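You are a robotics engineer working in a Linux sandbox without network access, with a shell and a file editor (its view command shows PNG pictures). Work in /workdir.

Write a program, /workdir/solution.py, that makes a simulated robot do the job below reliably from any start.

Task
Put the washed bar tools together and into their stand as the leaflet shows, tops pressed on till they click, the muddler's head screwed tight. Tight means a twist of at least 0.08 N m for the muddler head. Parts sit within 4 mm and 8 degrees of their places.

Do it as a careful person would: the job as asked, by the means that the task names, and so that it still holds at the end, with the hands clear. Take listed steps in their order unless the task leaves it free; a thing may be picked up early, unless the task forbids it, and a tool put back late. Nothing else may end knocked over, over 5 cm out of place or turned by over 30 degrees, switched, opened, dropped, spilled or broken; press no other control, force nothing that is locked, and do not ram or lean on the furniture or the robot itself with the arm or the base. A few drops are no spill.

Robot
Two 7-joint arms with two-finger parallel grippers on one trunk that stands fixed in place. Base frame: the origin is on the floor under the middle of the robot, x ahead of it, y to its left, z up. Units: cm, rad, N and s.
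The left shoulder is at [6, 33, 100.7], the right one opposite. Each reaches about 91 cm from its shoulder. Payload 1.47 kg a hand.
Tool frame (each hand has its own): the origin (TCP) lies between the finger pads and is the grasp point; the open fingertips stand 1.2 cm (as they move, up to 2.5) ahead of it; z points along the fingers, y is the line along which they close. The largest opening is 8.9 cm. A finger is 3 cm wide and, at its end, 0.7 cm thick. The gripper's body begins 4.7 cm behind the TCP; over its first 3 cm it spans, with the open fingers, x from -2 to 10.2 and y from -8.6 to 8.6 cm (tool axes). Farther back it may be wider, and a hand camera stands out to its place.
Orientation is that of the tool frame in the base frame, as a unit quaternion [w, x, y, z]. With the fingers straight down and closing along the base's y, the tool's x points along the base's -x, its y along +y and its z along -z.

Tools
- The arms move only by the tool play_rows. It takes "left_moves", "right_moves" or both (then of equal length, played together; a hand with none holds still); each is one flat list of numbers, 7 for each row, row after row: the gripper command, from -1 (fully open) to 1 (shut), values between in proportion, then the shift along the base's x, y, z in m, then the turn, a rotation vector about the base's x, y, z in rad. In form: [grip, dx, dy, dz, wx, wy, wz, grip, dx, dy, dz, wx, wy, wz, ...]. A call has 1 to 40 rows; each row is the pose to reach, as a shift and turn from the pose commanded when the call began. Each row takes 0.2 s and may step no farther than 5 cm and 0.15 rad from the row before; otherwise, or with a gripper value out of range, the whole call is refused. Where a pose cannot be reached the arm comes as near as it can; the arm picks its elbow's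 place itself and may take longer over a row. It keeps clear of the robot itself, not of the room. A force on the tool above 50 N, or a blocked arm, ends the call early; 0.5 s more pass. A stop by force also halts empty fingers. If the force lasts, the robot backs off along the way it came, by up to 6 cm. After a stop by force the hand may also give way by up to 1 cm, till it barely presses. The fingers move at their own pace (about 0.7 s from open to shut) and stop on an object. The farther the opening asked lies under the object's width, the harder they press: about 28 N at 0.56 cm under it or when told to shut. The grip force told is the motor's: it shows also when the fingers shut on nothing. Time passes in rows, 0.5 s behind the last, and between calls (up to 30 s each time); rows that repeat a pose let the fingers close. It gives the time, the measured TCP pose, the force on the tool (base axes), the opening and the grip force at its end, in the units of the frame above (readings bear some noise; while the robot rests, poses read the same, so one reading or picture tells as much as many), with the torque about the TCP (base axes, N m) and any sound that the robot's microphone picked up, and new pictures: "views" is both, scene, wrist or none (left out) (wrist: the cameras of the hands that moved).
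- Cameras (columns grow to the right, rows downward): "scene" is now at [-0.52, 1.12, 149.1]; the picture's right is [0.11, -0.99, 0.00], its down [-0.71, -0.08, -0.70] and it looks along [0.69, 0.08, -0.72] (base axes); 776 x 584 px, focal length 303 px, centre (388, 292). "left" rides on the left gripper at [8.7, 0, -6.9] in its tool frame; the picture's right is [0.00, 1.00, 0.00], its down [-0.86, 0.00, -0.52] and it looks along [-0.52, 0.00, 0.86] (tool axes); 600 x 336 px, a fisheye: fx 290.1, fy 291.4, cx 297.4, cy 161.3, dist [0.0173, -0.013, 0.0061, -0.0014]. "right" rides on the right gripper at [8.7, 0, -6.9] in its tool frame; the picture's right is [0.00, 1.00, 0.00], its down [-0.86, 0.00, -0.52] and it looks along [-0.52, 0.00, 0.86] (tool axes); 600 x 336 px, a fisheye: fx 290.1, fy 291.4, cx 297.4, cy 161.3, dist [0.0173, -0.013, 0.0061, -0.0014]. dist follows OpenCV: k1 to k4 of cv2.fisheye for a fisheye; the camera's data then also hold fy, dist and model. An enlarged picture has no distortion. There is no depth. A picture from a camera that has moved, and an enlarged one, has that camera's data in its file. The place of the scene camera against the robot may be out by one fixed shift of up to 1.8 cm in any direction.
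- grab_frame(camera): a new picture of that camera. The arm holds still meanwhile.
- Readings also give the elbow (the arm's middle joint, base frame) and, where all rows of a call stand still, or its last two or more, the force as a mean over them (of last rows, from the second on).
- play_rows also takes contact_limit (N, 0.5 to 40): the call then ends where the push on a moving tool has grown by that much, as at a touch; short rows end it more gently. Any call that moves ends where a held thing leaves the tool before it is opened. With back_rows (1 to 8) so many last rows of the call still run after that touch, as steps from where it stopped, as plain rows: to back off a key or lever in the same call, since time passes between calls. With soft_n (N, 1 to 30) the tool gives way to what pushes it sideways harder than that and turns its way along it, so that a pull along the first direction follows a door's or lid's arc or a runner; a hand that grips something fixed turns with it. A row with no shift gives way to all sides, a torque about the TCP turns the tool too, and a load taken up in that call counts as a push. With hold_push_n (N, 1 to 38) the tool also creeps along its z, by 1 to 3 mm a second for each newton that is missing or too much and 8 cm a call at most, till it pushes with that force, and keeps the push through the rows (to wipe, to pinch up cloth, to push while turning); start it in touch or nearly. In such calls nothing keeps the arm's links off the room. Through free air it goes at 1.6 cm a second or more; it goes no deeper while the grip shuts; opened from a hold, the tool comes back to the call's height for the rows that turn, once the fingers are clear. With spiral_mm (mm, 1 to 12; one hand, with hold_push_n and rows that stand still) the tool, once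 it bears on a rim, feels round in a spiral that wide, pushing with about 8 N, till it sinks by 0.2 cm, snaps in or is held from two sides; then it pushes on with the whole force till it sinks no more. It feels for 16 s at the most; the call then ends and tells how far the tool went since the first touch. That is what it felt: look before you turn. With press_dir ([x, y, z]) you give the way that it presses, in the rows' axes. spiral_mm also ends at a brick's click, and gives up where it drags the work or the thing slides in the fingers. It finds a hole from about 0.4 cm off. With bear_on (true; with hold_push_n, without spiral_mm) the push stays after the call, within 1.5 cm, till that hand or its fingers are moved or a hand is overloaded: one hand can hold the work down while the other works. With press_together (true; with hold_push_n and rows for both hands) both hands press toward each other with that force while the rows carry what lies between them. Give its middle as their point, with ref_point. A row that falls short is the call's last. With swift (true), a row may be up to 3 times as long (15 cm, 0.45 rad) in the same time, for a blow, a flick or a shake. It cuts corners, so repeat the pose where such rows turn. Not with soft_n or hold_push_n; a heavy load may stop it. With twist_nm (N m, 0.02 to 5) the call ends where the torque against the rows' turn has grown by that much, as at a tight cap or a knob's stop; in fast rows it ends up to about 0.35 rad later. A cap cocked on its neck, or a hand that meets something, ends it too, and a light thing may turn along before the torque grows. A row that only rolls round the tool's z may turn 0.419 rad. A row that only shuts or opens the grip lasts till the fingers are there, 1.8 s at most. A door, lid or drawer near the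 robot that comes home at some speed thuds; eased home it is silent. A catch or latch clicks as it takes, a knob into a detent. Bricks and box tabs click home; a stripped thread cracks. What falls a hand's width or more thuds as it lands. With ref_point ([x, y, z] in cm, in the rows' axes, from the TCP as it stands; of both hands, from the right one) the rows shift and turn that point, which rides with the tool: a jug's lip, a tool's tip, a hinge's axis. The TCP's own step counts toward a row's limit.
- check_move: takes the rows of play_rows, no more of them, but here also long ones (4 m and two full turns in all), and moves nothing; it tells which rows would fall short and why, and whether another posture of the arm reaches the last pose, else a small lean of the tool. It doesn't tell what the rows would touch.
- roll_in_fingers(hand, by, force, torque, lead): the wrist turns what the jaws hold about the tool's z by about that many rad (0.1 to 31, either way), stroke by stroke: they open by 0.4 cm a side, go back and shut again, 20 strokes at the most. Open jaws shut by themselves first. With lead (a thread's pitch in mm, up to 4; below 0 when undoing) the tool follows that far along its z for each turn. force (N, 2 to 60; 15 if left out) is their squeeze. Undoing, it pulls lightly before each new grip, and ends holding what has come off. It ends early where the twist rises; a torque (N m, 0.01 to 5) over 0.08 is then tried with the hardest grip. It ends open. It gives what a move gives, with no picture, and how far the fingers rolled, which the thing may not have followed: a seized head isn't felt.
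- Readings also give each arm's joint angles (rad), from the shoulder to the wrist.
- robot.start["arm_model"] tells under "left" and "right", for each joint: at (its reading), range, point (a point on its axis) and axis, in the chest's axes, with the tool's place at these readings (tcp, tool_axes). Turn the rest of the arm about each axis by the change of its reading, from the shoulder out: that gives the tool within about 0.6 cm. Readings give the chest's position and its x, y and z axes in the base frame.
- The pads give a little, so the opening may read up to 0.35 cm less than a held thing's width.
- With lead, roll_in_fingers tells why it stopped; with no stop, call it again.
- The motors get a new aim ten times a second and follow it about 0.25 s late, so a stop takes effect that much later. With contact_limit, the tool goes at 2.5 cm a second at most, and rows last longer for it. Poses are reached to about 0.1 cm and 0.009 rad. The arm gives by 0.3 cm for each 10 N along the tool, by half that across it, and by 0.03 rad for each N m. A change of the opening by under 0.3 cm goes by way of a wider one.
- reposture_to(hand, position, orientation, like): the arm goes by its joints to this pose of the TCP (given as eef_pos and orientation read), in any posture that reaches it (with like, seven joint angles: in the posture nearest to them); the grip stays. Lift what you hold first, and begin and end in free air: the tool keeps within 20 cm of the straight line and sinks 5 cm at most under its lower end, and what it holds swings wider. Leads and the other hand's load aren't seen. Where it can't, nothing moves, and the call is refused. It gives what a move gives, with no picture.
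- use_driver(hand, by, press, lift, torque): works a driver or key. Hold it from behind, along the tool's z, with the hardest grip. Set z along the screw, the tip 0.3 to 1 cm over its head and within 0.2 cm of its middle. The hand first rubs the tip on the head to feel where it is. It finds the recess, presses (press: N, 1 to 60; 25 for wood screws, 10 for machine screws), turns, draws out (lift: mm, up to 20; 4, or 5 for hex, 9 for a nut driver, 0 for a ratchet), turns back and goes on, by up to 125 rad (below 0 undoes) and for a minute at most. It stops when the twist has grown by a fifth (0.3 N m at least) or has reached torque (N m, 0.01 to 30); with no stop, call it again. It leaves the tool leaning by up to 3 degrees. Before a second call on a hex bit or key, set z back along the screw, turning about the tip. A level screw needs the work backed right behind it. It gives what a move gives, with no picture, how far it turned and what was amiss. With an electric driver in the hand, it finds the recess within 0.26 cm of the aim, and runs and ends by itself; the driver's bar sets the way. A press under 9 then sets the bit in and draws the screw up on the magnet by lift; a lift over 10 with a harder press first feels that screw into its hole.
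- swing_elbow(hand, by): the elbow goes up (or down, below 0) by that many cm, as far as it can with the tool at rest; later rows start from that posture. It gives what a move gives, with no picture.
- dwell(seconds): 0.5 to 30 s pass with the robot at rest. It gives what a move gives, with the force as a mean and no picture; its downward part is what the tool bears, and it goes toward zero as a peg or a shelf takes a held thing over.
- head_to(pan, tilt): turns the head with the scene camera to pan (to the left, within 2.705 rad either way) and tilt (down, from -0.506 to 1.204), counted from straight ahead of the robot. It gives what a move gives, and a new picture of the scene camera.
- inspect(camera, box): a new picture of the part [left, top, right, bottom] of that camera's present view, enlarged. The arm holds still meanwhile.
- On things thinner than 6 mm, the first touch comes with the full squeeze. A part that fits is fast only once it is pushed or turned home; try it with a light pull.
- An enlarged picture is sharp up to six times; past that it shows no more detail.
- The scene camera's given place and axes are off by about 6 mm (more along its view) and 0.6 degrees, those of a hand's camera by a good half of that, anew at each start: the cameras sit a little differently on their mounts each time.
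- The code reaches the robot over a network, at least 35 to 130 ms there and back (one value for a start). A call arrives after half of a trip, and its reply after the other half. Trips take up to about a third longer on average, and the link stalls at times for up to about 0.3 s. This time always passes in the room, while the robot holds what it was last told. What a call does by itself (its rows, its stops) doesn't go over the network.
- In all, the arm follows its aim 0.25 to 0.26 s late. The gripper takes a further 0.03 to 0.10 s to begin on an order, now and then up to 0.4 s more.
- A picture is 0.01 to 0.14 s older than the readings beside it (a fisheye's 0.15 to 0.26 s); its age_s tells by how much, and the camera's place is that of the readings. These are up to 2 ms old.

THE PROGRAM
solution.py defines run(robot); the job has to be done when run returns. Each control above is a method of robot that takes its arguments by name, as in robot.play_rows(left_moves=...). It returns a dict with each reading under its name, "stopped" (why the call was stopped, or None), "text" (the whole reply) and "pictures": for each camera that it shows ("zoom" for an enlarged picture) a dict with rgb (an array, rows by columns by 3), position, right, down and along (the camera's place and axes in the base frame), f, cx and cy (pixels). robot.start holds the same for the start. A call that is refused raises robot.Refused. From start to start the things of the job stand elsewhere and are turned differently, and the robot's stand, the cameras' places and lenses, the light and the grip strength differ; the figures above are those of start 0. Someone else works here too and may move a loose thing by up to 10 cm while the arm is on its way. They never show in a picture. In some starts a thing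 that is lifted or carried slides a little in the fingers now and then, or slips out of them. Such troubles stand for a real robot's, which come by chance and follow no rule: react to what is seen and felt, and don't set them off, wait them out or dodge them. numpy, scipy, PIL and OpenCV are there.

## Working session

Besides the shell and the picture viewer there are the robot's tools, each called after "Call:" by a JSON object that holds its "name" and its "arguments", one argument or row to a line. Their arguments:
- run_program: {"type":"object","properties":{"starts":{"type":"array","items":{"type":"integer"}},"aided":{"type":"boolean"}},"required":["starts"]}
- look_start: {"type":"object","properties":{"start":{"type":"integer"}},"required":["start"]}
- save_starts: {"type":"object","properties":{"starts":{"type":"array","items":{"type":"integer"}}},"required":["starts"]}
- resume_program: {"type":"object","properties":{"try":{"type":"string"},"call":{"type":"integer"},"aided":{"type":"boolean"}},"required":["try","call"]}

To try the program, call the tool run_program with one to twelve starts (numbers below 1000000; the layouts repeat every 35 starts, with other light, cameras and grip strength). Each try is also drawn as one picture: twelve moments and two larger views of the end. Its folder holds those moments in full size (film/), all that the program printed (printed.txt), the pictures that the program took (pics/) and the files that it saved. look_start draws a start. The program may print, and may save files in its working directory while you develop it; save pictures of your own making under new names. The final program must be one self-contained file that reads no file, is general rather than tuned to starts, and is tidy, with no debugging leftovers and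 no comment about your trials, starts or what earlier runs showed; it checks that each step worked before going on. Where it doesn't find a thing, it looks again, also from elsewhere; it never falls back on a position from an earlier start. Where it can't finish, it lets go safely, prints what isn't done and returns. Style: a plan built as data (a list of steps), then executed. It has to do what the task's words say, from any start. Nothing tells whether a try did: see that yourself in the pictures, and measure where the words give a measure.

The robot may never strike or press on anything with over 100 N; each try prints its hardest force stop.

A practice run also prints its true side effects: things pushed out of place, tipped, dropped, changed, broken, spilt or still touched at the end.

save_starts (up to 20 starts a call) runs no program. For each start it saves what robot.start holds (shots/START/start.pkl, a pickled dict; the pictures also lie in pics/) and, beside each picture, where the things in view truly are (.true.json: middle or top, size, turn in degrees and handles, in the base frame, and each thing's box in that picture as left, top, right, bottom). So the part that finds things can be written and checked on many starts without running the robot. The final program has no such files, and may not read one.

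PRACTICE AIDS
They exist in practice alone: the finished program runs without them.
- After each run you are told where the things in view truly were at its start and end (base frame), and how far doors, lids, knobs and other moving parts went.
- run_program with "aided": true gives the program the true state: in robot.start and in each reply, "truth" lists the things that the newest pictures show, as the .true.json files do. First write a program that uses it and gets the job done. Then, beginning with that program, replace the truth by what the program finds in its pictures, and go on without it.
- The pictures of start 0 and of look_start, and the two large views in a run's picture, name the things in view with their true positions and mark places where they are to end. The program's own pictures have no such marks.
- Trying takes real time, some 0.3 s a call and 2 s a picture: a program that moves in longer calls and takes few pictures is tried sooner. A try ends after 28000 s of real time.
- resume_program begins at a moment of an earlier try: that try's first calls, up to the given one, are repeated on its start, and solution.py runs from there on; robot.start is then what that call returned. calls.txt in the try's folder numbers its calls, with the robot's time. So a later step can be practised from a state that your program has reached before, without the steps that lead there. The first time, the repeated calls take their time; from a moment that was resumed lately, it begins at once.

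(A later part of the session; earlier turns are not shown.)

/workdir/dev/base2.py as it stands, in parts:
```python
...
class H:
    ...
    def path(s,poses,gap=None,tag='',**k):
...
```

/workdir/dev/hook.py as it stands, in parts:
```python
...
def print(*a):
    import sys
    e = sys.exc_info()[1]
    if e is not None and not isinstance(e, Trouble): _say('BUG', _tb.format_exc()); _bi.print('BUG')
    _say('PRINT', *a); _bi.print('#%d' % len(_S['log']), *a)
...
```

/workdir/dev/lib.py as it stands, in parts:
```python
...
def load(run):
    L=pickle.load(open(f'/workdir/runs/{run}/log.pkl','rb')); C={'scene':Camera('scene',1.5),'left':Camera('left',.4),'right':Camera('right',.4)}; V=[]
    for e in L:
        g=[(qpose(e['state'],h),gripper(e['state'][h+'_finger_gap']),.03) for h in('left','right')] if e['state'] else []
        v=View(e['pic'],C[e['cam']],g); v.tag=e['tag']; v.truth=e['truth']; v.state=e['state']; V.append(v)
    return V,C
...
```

View /tmp/ends.png

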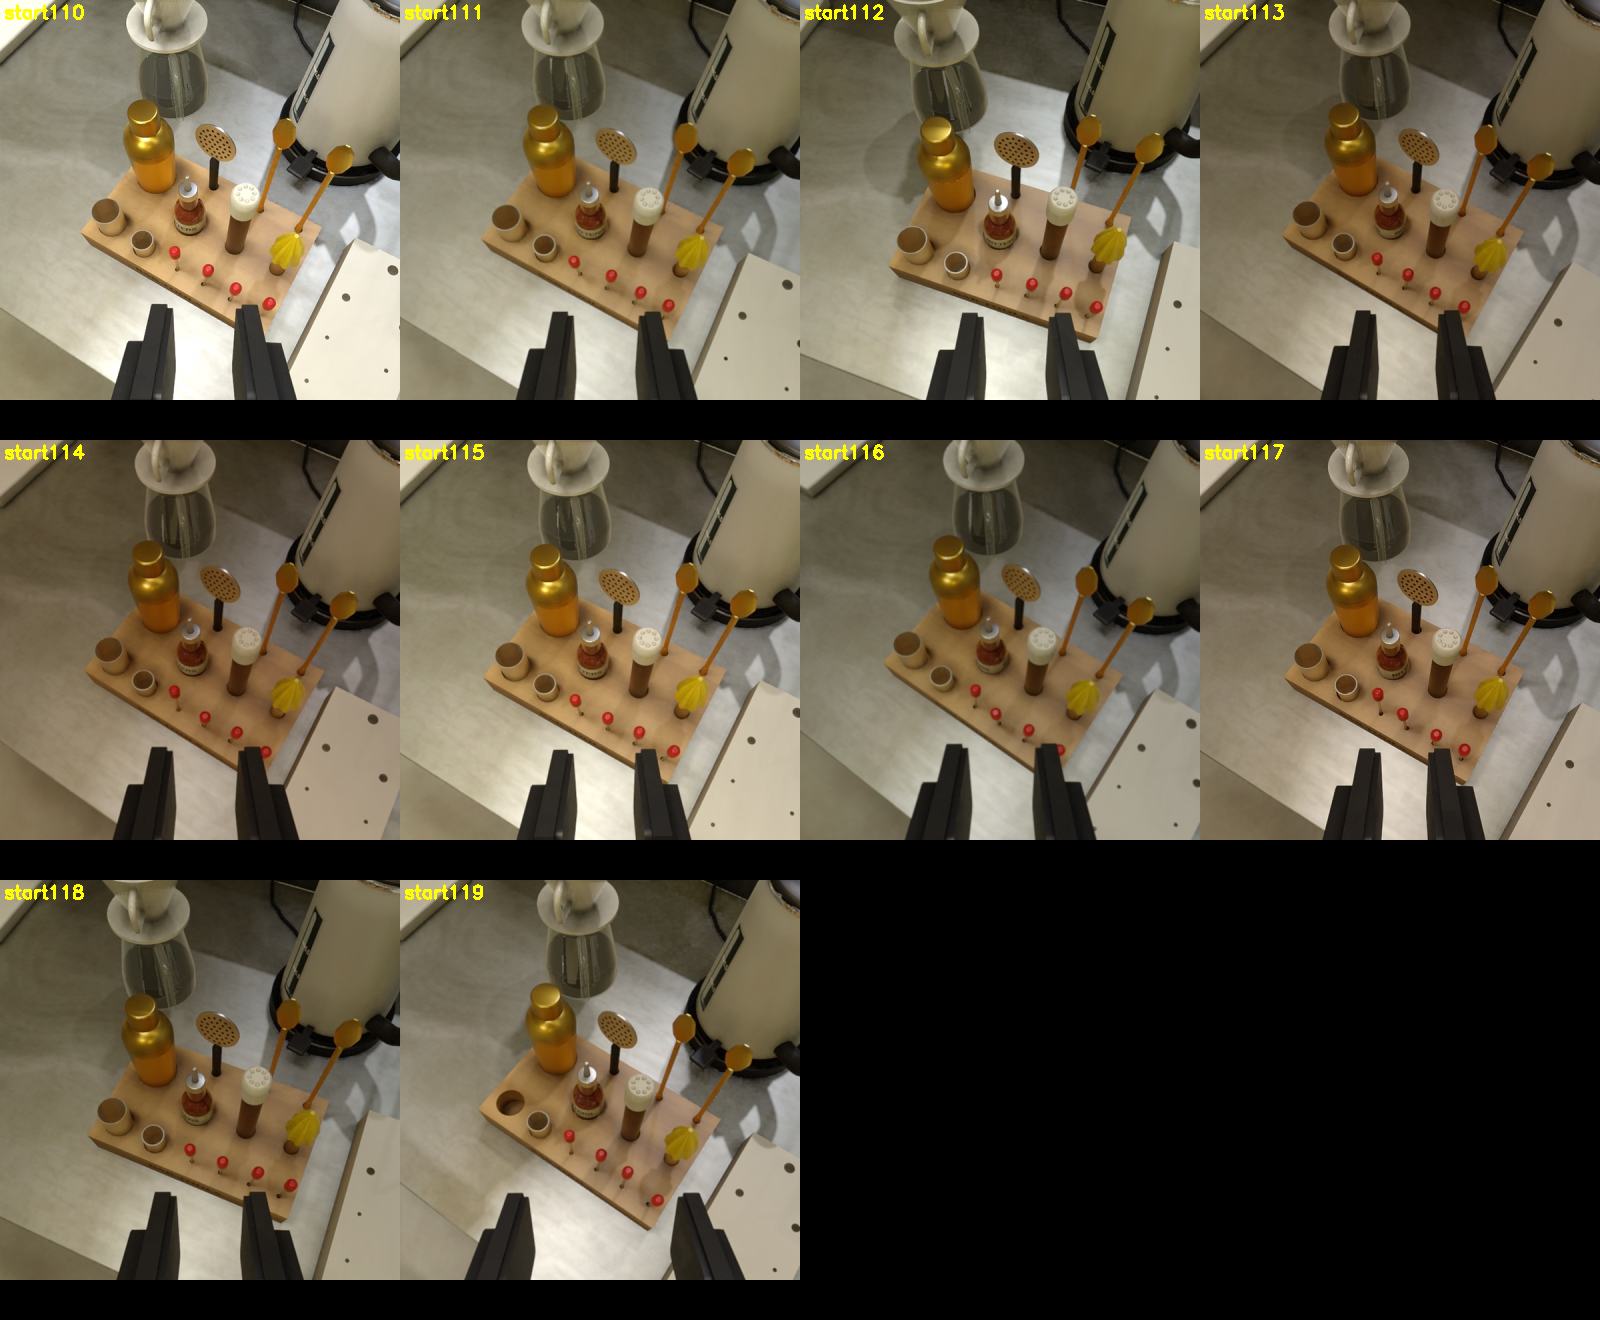

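View /workdir/runs/028_start119/film.png

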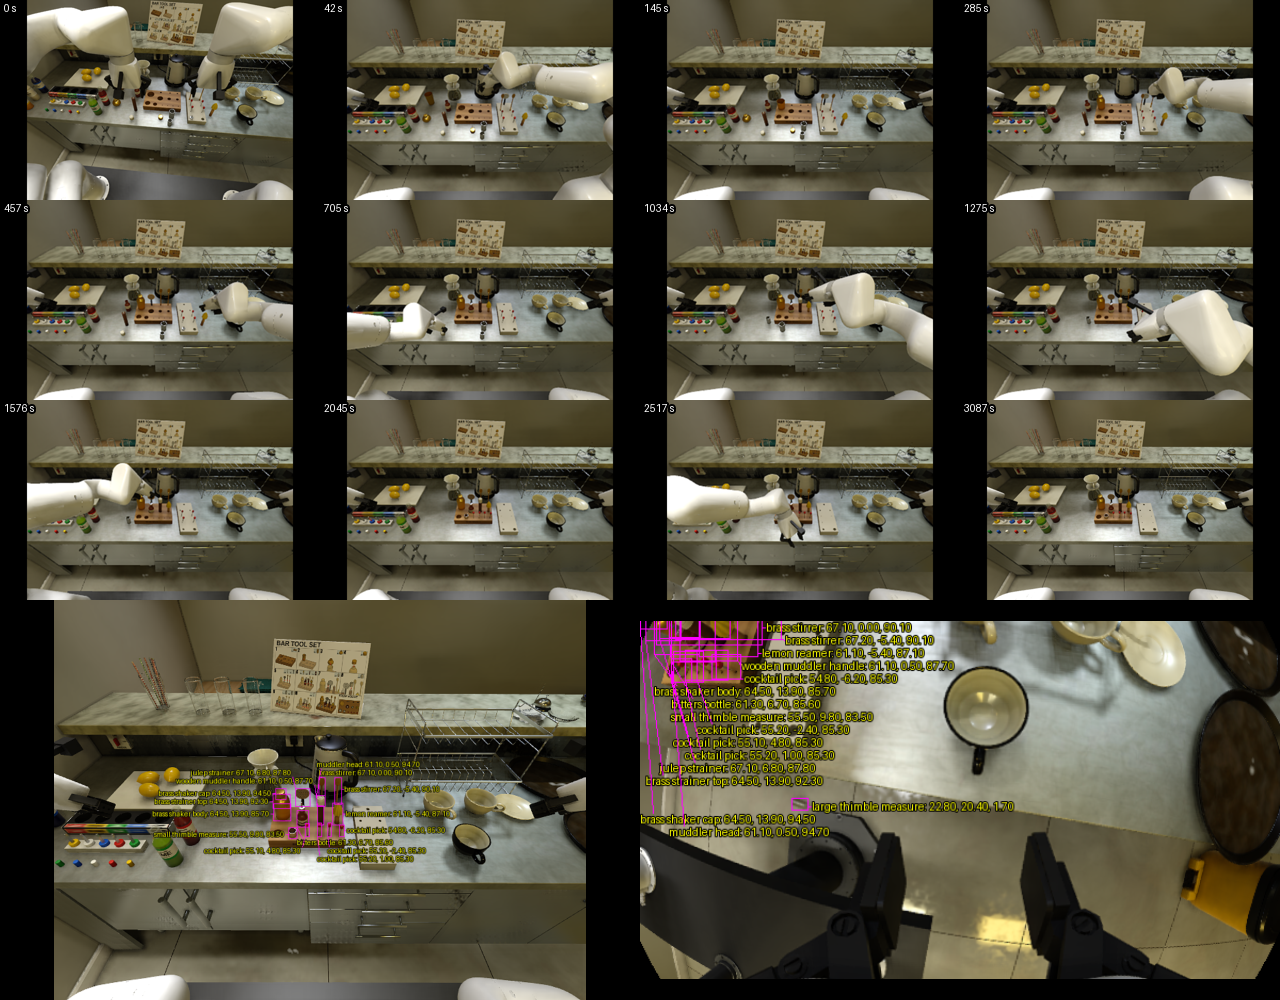

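```bash
cd /workdir/dev; cat > inc.py <<'EOF'
import glob,json,cv2,numpy as np,os,sys
def heads(run):
    out=[]
    for f in sorted(glob.glob(f'/workdir/runs/{run}/pics/*.png'),key=lambda f:int(os.path.basename(f).split('_')[0])):
        js=f[:-4]+'.json'
        if not os.path.exists(js): continue
        out.append((int(os.path.basename(f).split('_')[0]),f,json.load(open(js))))
    return out
if __name__=='__main__':
    H=heads('028_start119'); print(H[5][2]); 
    calls=[l.split() for l in open('/workdir/runs/028_start119/calls.txt')]
    pc=[c for c in calls if c[3] in('inspect','grab_frame','head_to')]
    print(len(pc),len({h[0] for h in H}),[h[0] for h in H[:12]])
    print([c for c in calls if len(c)>4][:5])
EOF
python3 inc.py; cat ../runs/028_start113/printed.txt
```

```text
{'position': [-0.16, 0.01, 149.58], 'right': [0.0012, -1.0, 0.0], 'down': [-0.681, -0.0008, -0.7323], 'along': [0.7323, 0.0008, -0.681], 'f': 992.5, 'cx': 169.4, 'cy': 182.7, 'age_s': 0.049}
446 447 [0, 0, 0, 4, 5, 6, 9, 13, 16, 20, 23, 27]
[]
no longer in place: red syrup
the pick 1 does not line up with its place
all done
```

```bash
cd /workdir/dev; cat > inc2.py <<'EOF'
from inc import *
def seq(run):
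    H=[h for h in heads(run) if h[0]]; calls=[l.split() for l in open(f'/workdir/runs/{run}/calls.txt')]
    pc=[c for c in calls if c[3] in('inspect','grab_frame','head_to')]
    return [(int(c[0]),float(c[1]),f,j) for c,(n,f,j) in zip(pc,H)]
def sheet(items,out,w=260,cols=7):
    ims=[]
    for n,t,f,j in items:
        im=cv2.imread(f); s=w/max(im.shape[:2]); im=cv2.resize(im,None,fx=s,fy=s,interpolation=cv2.INTER_AREA); im=(255*(im/255.)**.75).astype(np.uint8)
        b=np.zeros((int(w*.8),w,3),np.uint8); im=im[:b.shape[0]]; b[:im.shape[0],:im.shape[1]]=im; cv2.putText(b,'#%d %.0fs'%(n,t),(2,12),0,.45,(0,255,255)); ims.append(b)
    while len(ims)%cols: ims.append(ims[0]*0)
    cv2.imwrite(out,np.vstack([np.hstack(ims[i:i+cols]) for i in range(0,len(ims),cols)]))
if __name__=='__main__':
    S=seq(sys.argv[1]); a,b=map(float,sys.argv[2:4]); it=[s for s in S if a<=s[1]<=b]; print(len(it)); sheet(it[:49],sys.argv[4])
EOF
python3 inc2.py 028_start119 1070 1300 /tmp/a.png
```

```text
34
```

View /tmp/a.png

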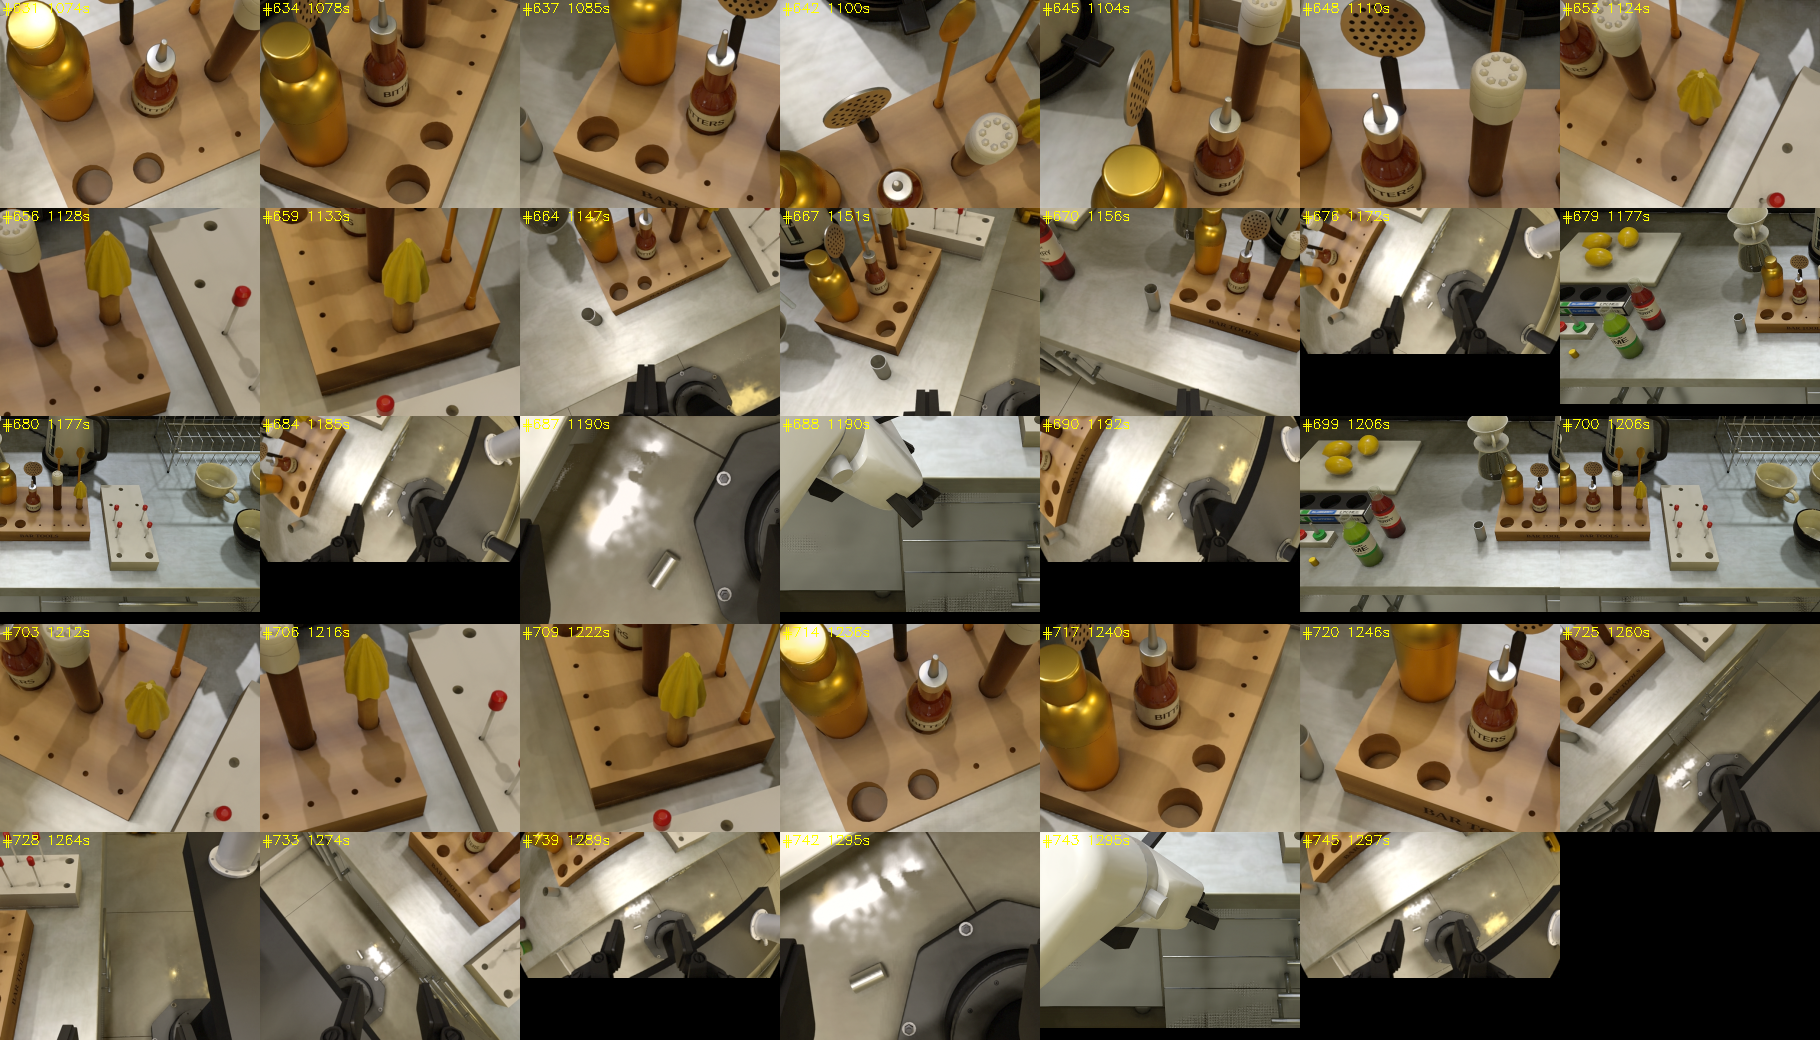

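```bash
cd /workdir/dev; python3 inc2.py 028_start119 945 1030 /tmp/a.png; cat > inc3.py <<'EOF'
from inc2 import *
it=[]
for run in ('112','117','113','114'):
    S=[s for s in seq('028_start'+run) if s[3]['position'][2]>140 and 'zoom' in s[2]]
    L=[s for s in S if abs(s[3]['f']-S[0][3]['f'])<1 and abs(s[3]['cx']-S[0][3]['cx'])<1]
    it+=L[:6]
sheet(it,'/tmp/b.png',310,6)
S=seq('028_start113'); sheet([s for s in S if 1060<=s[1]<=1215][:35],'/tmp/c.png',250,7)
EOF
python3 inc3.py
```

```text
5
```

View /tmp/a.png

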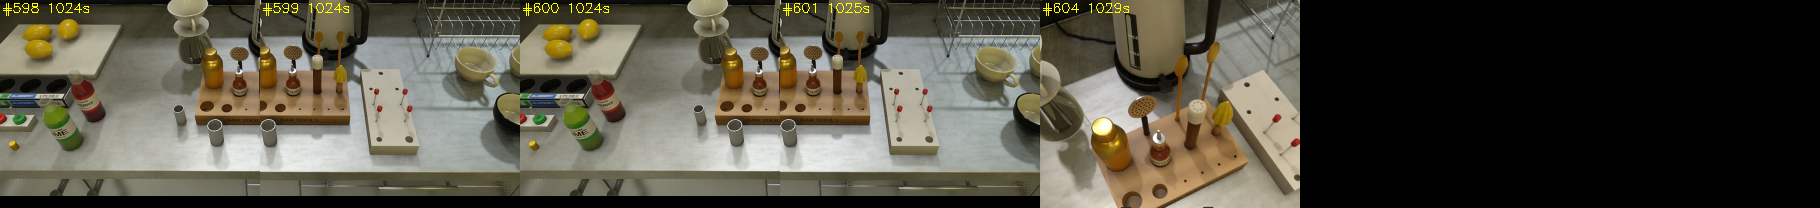

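View /tmp/b.png

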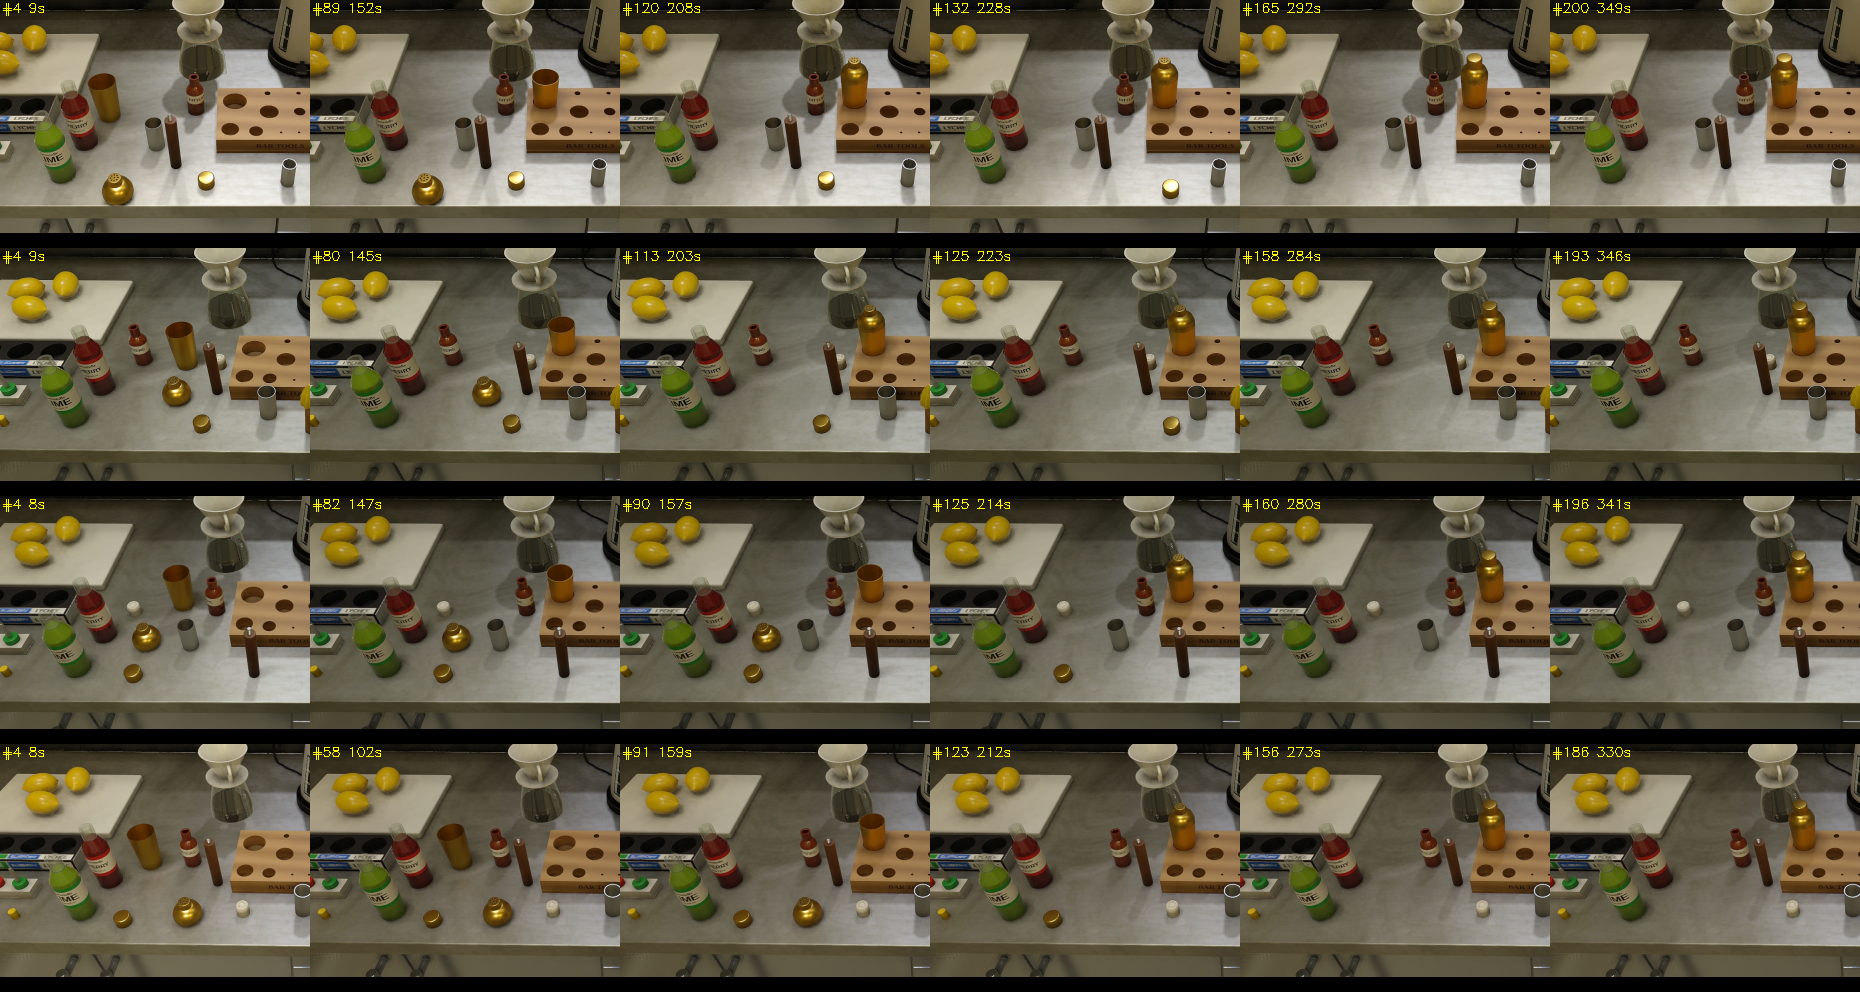

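View /tmp/c.png

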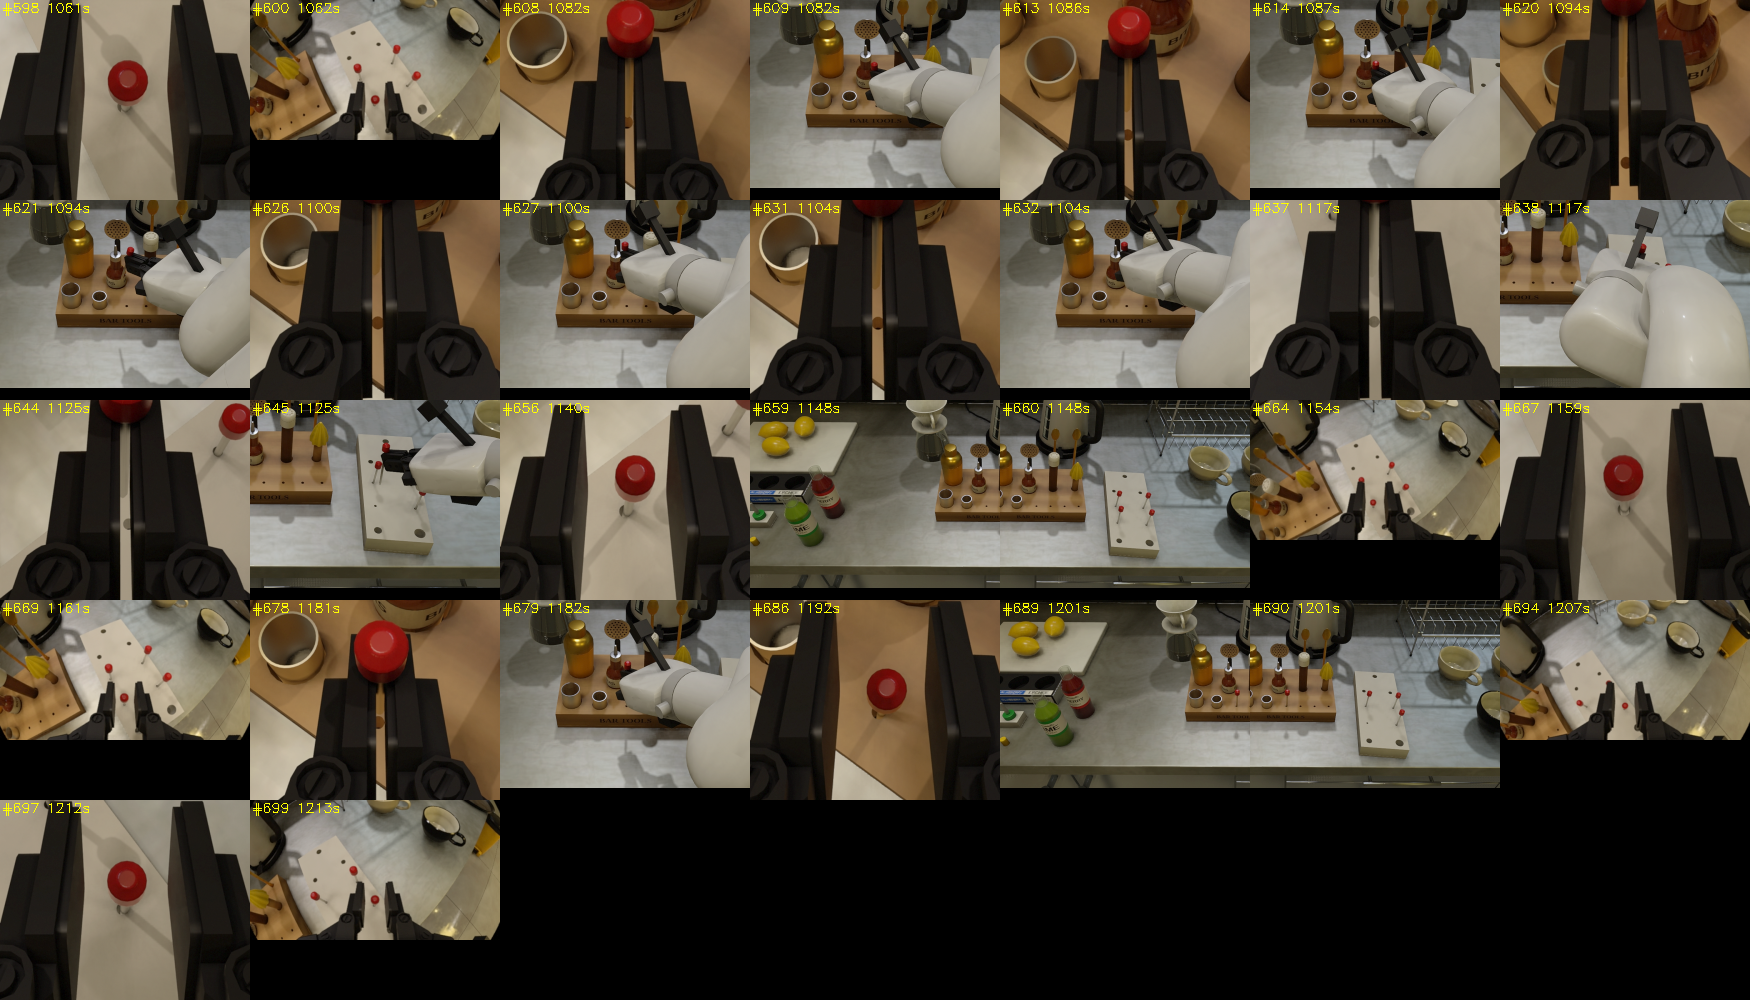

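```bash
cd /workdir/dev; python3 inc2.py 028_start119 1030 1075 /tmp/a.png; sed -n 610,631p ../runs/028_start119/calls.txt | tr '\n' ';'; echo; cd ..; cmp solution.py runs/028_start119/solution.py && echo "solution.py is the tested file"; grep -nE "open\(|pickle|imwrite|imread|truth|np\.(load|save)|TODO|debug|start [0-9]|run [0-9]|trial" solution.py; grep -n "print(" solution.py; sed -n 1,15p solution.py; tail -75 solution.py
```

```text
7
610 1040.4 s reposture_to;611 1043.6 s play_rows;612 1044.7 s dwell;613 1044.8 s grab_frame;614 1049.3 s play_rows;615 1050.4 s dwell;616 1050.5 s inspect;617 1051.7 s dwell;618 1051.8 s grab_frame;619 1052.7 s play_rows;620 1055.7 s play_rows;621 1056.5 s play_rows;622 1057.7 s play_rows;623 1059.9 s play_rows;624 1062.9 s play_rows;625 1066.5 s play_rows;626 1067.6 s reposture_to;627 1067.7 s inspect;628 1067.8 s inspect;629 1073.0 s play_rows;630 1074.2 s dwell;631 1074.3 s inspect;
solution.py is the tested file
2624:                    print(trouble)
2632:            print(trouble)
2706:        print(f'stopped: {trouble}')
2708:    print('not done: ' + ', '.join(undone) if undone else 'all done')
"""Assemble the bar tool set in its stand, in the order of the leaflet.

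Lengths are in cm and angles in degrees unless a name says otherwise. Every
part is found by fitting the edges of its known shape to the pictures.
"""
import contextlib
import functools
import itertools
from collections import namedtuple

import cv2
import numpy as np
from scipy.spatial import cKDTree
from scipy.spatial.transform import Rotation

        finally:
            self.tidy_up()


# --------------------------------------------------------------------------
# The plan
# --------------------------------------------------------------------------

Step = namedtuple('Step', 'action part')
BACK_ROWS = [
    Step(Job.put, 'body'),
    Step(Job.press_on, 'top'),
    Step(Job.press_on, 'cap'),
    Step(Job.put, 'stirrer 2'),
    Step(Job.put, 'julep'),
    Step(Job.put, 'stirrer 1'),
    Step(Job.put, 'reamer'),
    Step(Job.put, 'handle'),
    Step(Job.put, 'bottle'),
    Step(Job.press_on, 'pourer'),
    Step(Job.put, 'head'),
    Step(Job.screw, 'head'),
]
FRONT_ROW = [
    Step(Job.put, 'large thimble'),
    Step(Job.put, 'small thimble'),
    Step(Job.put, 'pick 1'),
    Step(Job.put, 'pick 2'),
    Step(Job.put, 'pick 3'),
    Step(Job.put, 'pick 4'),
]
PLAN = BACK_ROWS + FRONT_ROW
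# The front row bars the way to the muddler, so the back rows are checked and mended before it is begun.
ROUNDS = (BACK_ROWS, PLAN, PLAN, PLAN)
ATTEMPTS = 6
PATIENCE = 4500  # s


def is_done(job, step):
    thing = job.world[step.part]
    return job.world.in_place(thing) and (step.action is Job.put or thing in job.fastened)


def is_ready(job, step):
    """Whether the step's part is in sight, and what it goes on is in place."""
    thing = job.world[step.part]
    host = job.world.goal(thing).host
    return thing.pose and (not host or job.world.in_place(host))


def attempt(job, step):
    """Try a step once, and look at what has come of it; False if there is no use in trying again for now."""
    if job.link.readings['t'] > PATIENCE:
        raise Trouble('the job takes too long')
    trouble = job.safely(step.action, job, job.world[step.part])
    job.safely(job.lookout.keep_track)
    return not isinstance(trouble, Stuck)


def run(robot):
    job = Job(robot)
    try:
        job.begin()
        for steps in ROUNDS:
            for step in steps:
                for _ in range(ATTEMPTS):
                    if is_done(job, step) or not is_ready(job, step) or not attempt(job, step):
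                        break
            job.safely(job.lookout.look_over)
            if all(is_done(job, step) for step in PLAN):
                break
    except Exception as trouble:
        print(f'stopped: {trouble}')
    undone = [f'{step.action.__name__} {step.part}' for step in PLAN if not is_done(job, step)]
    print('not done: ' + ', '.join(undone) if undone else 'all done')
```

View /tmp/a.png

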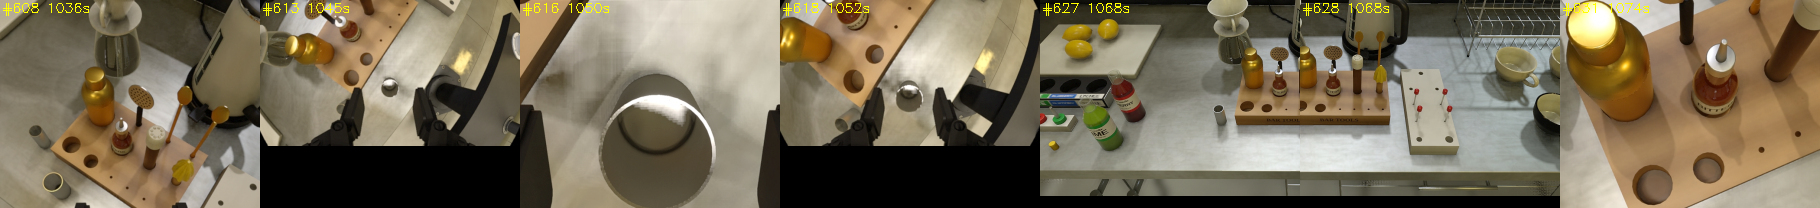

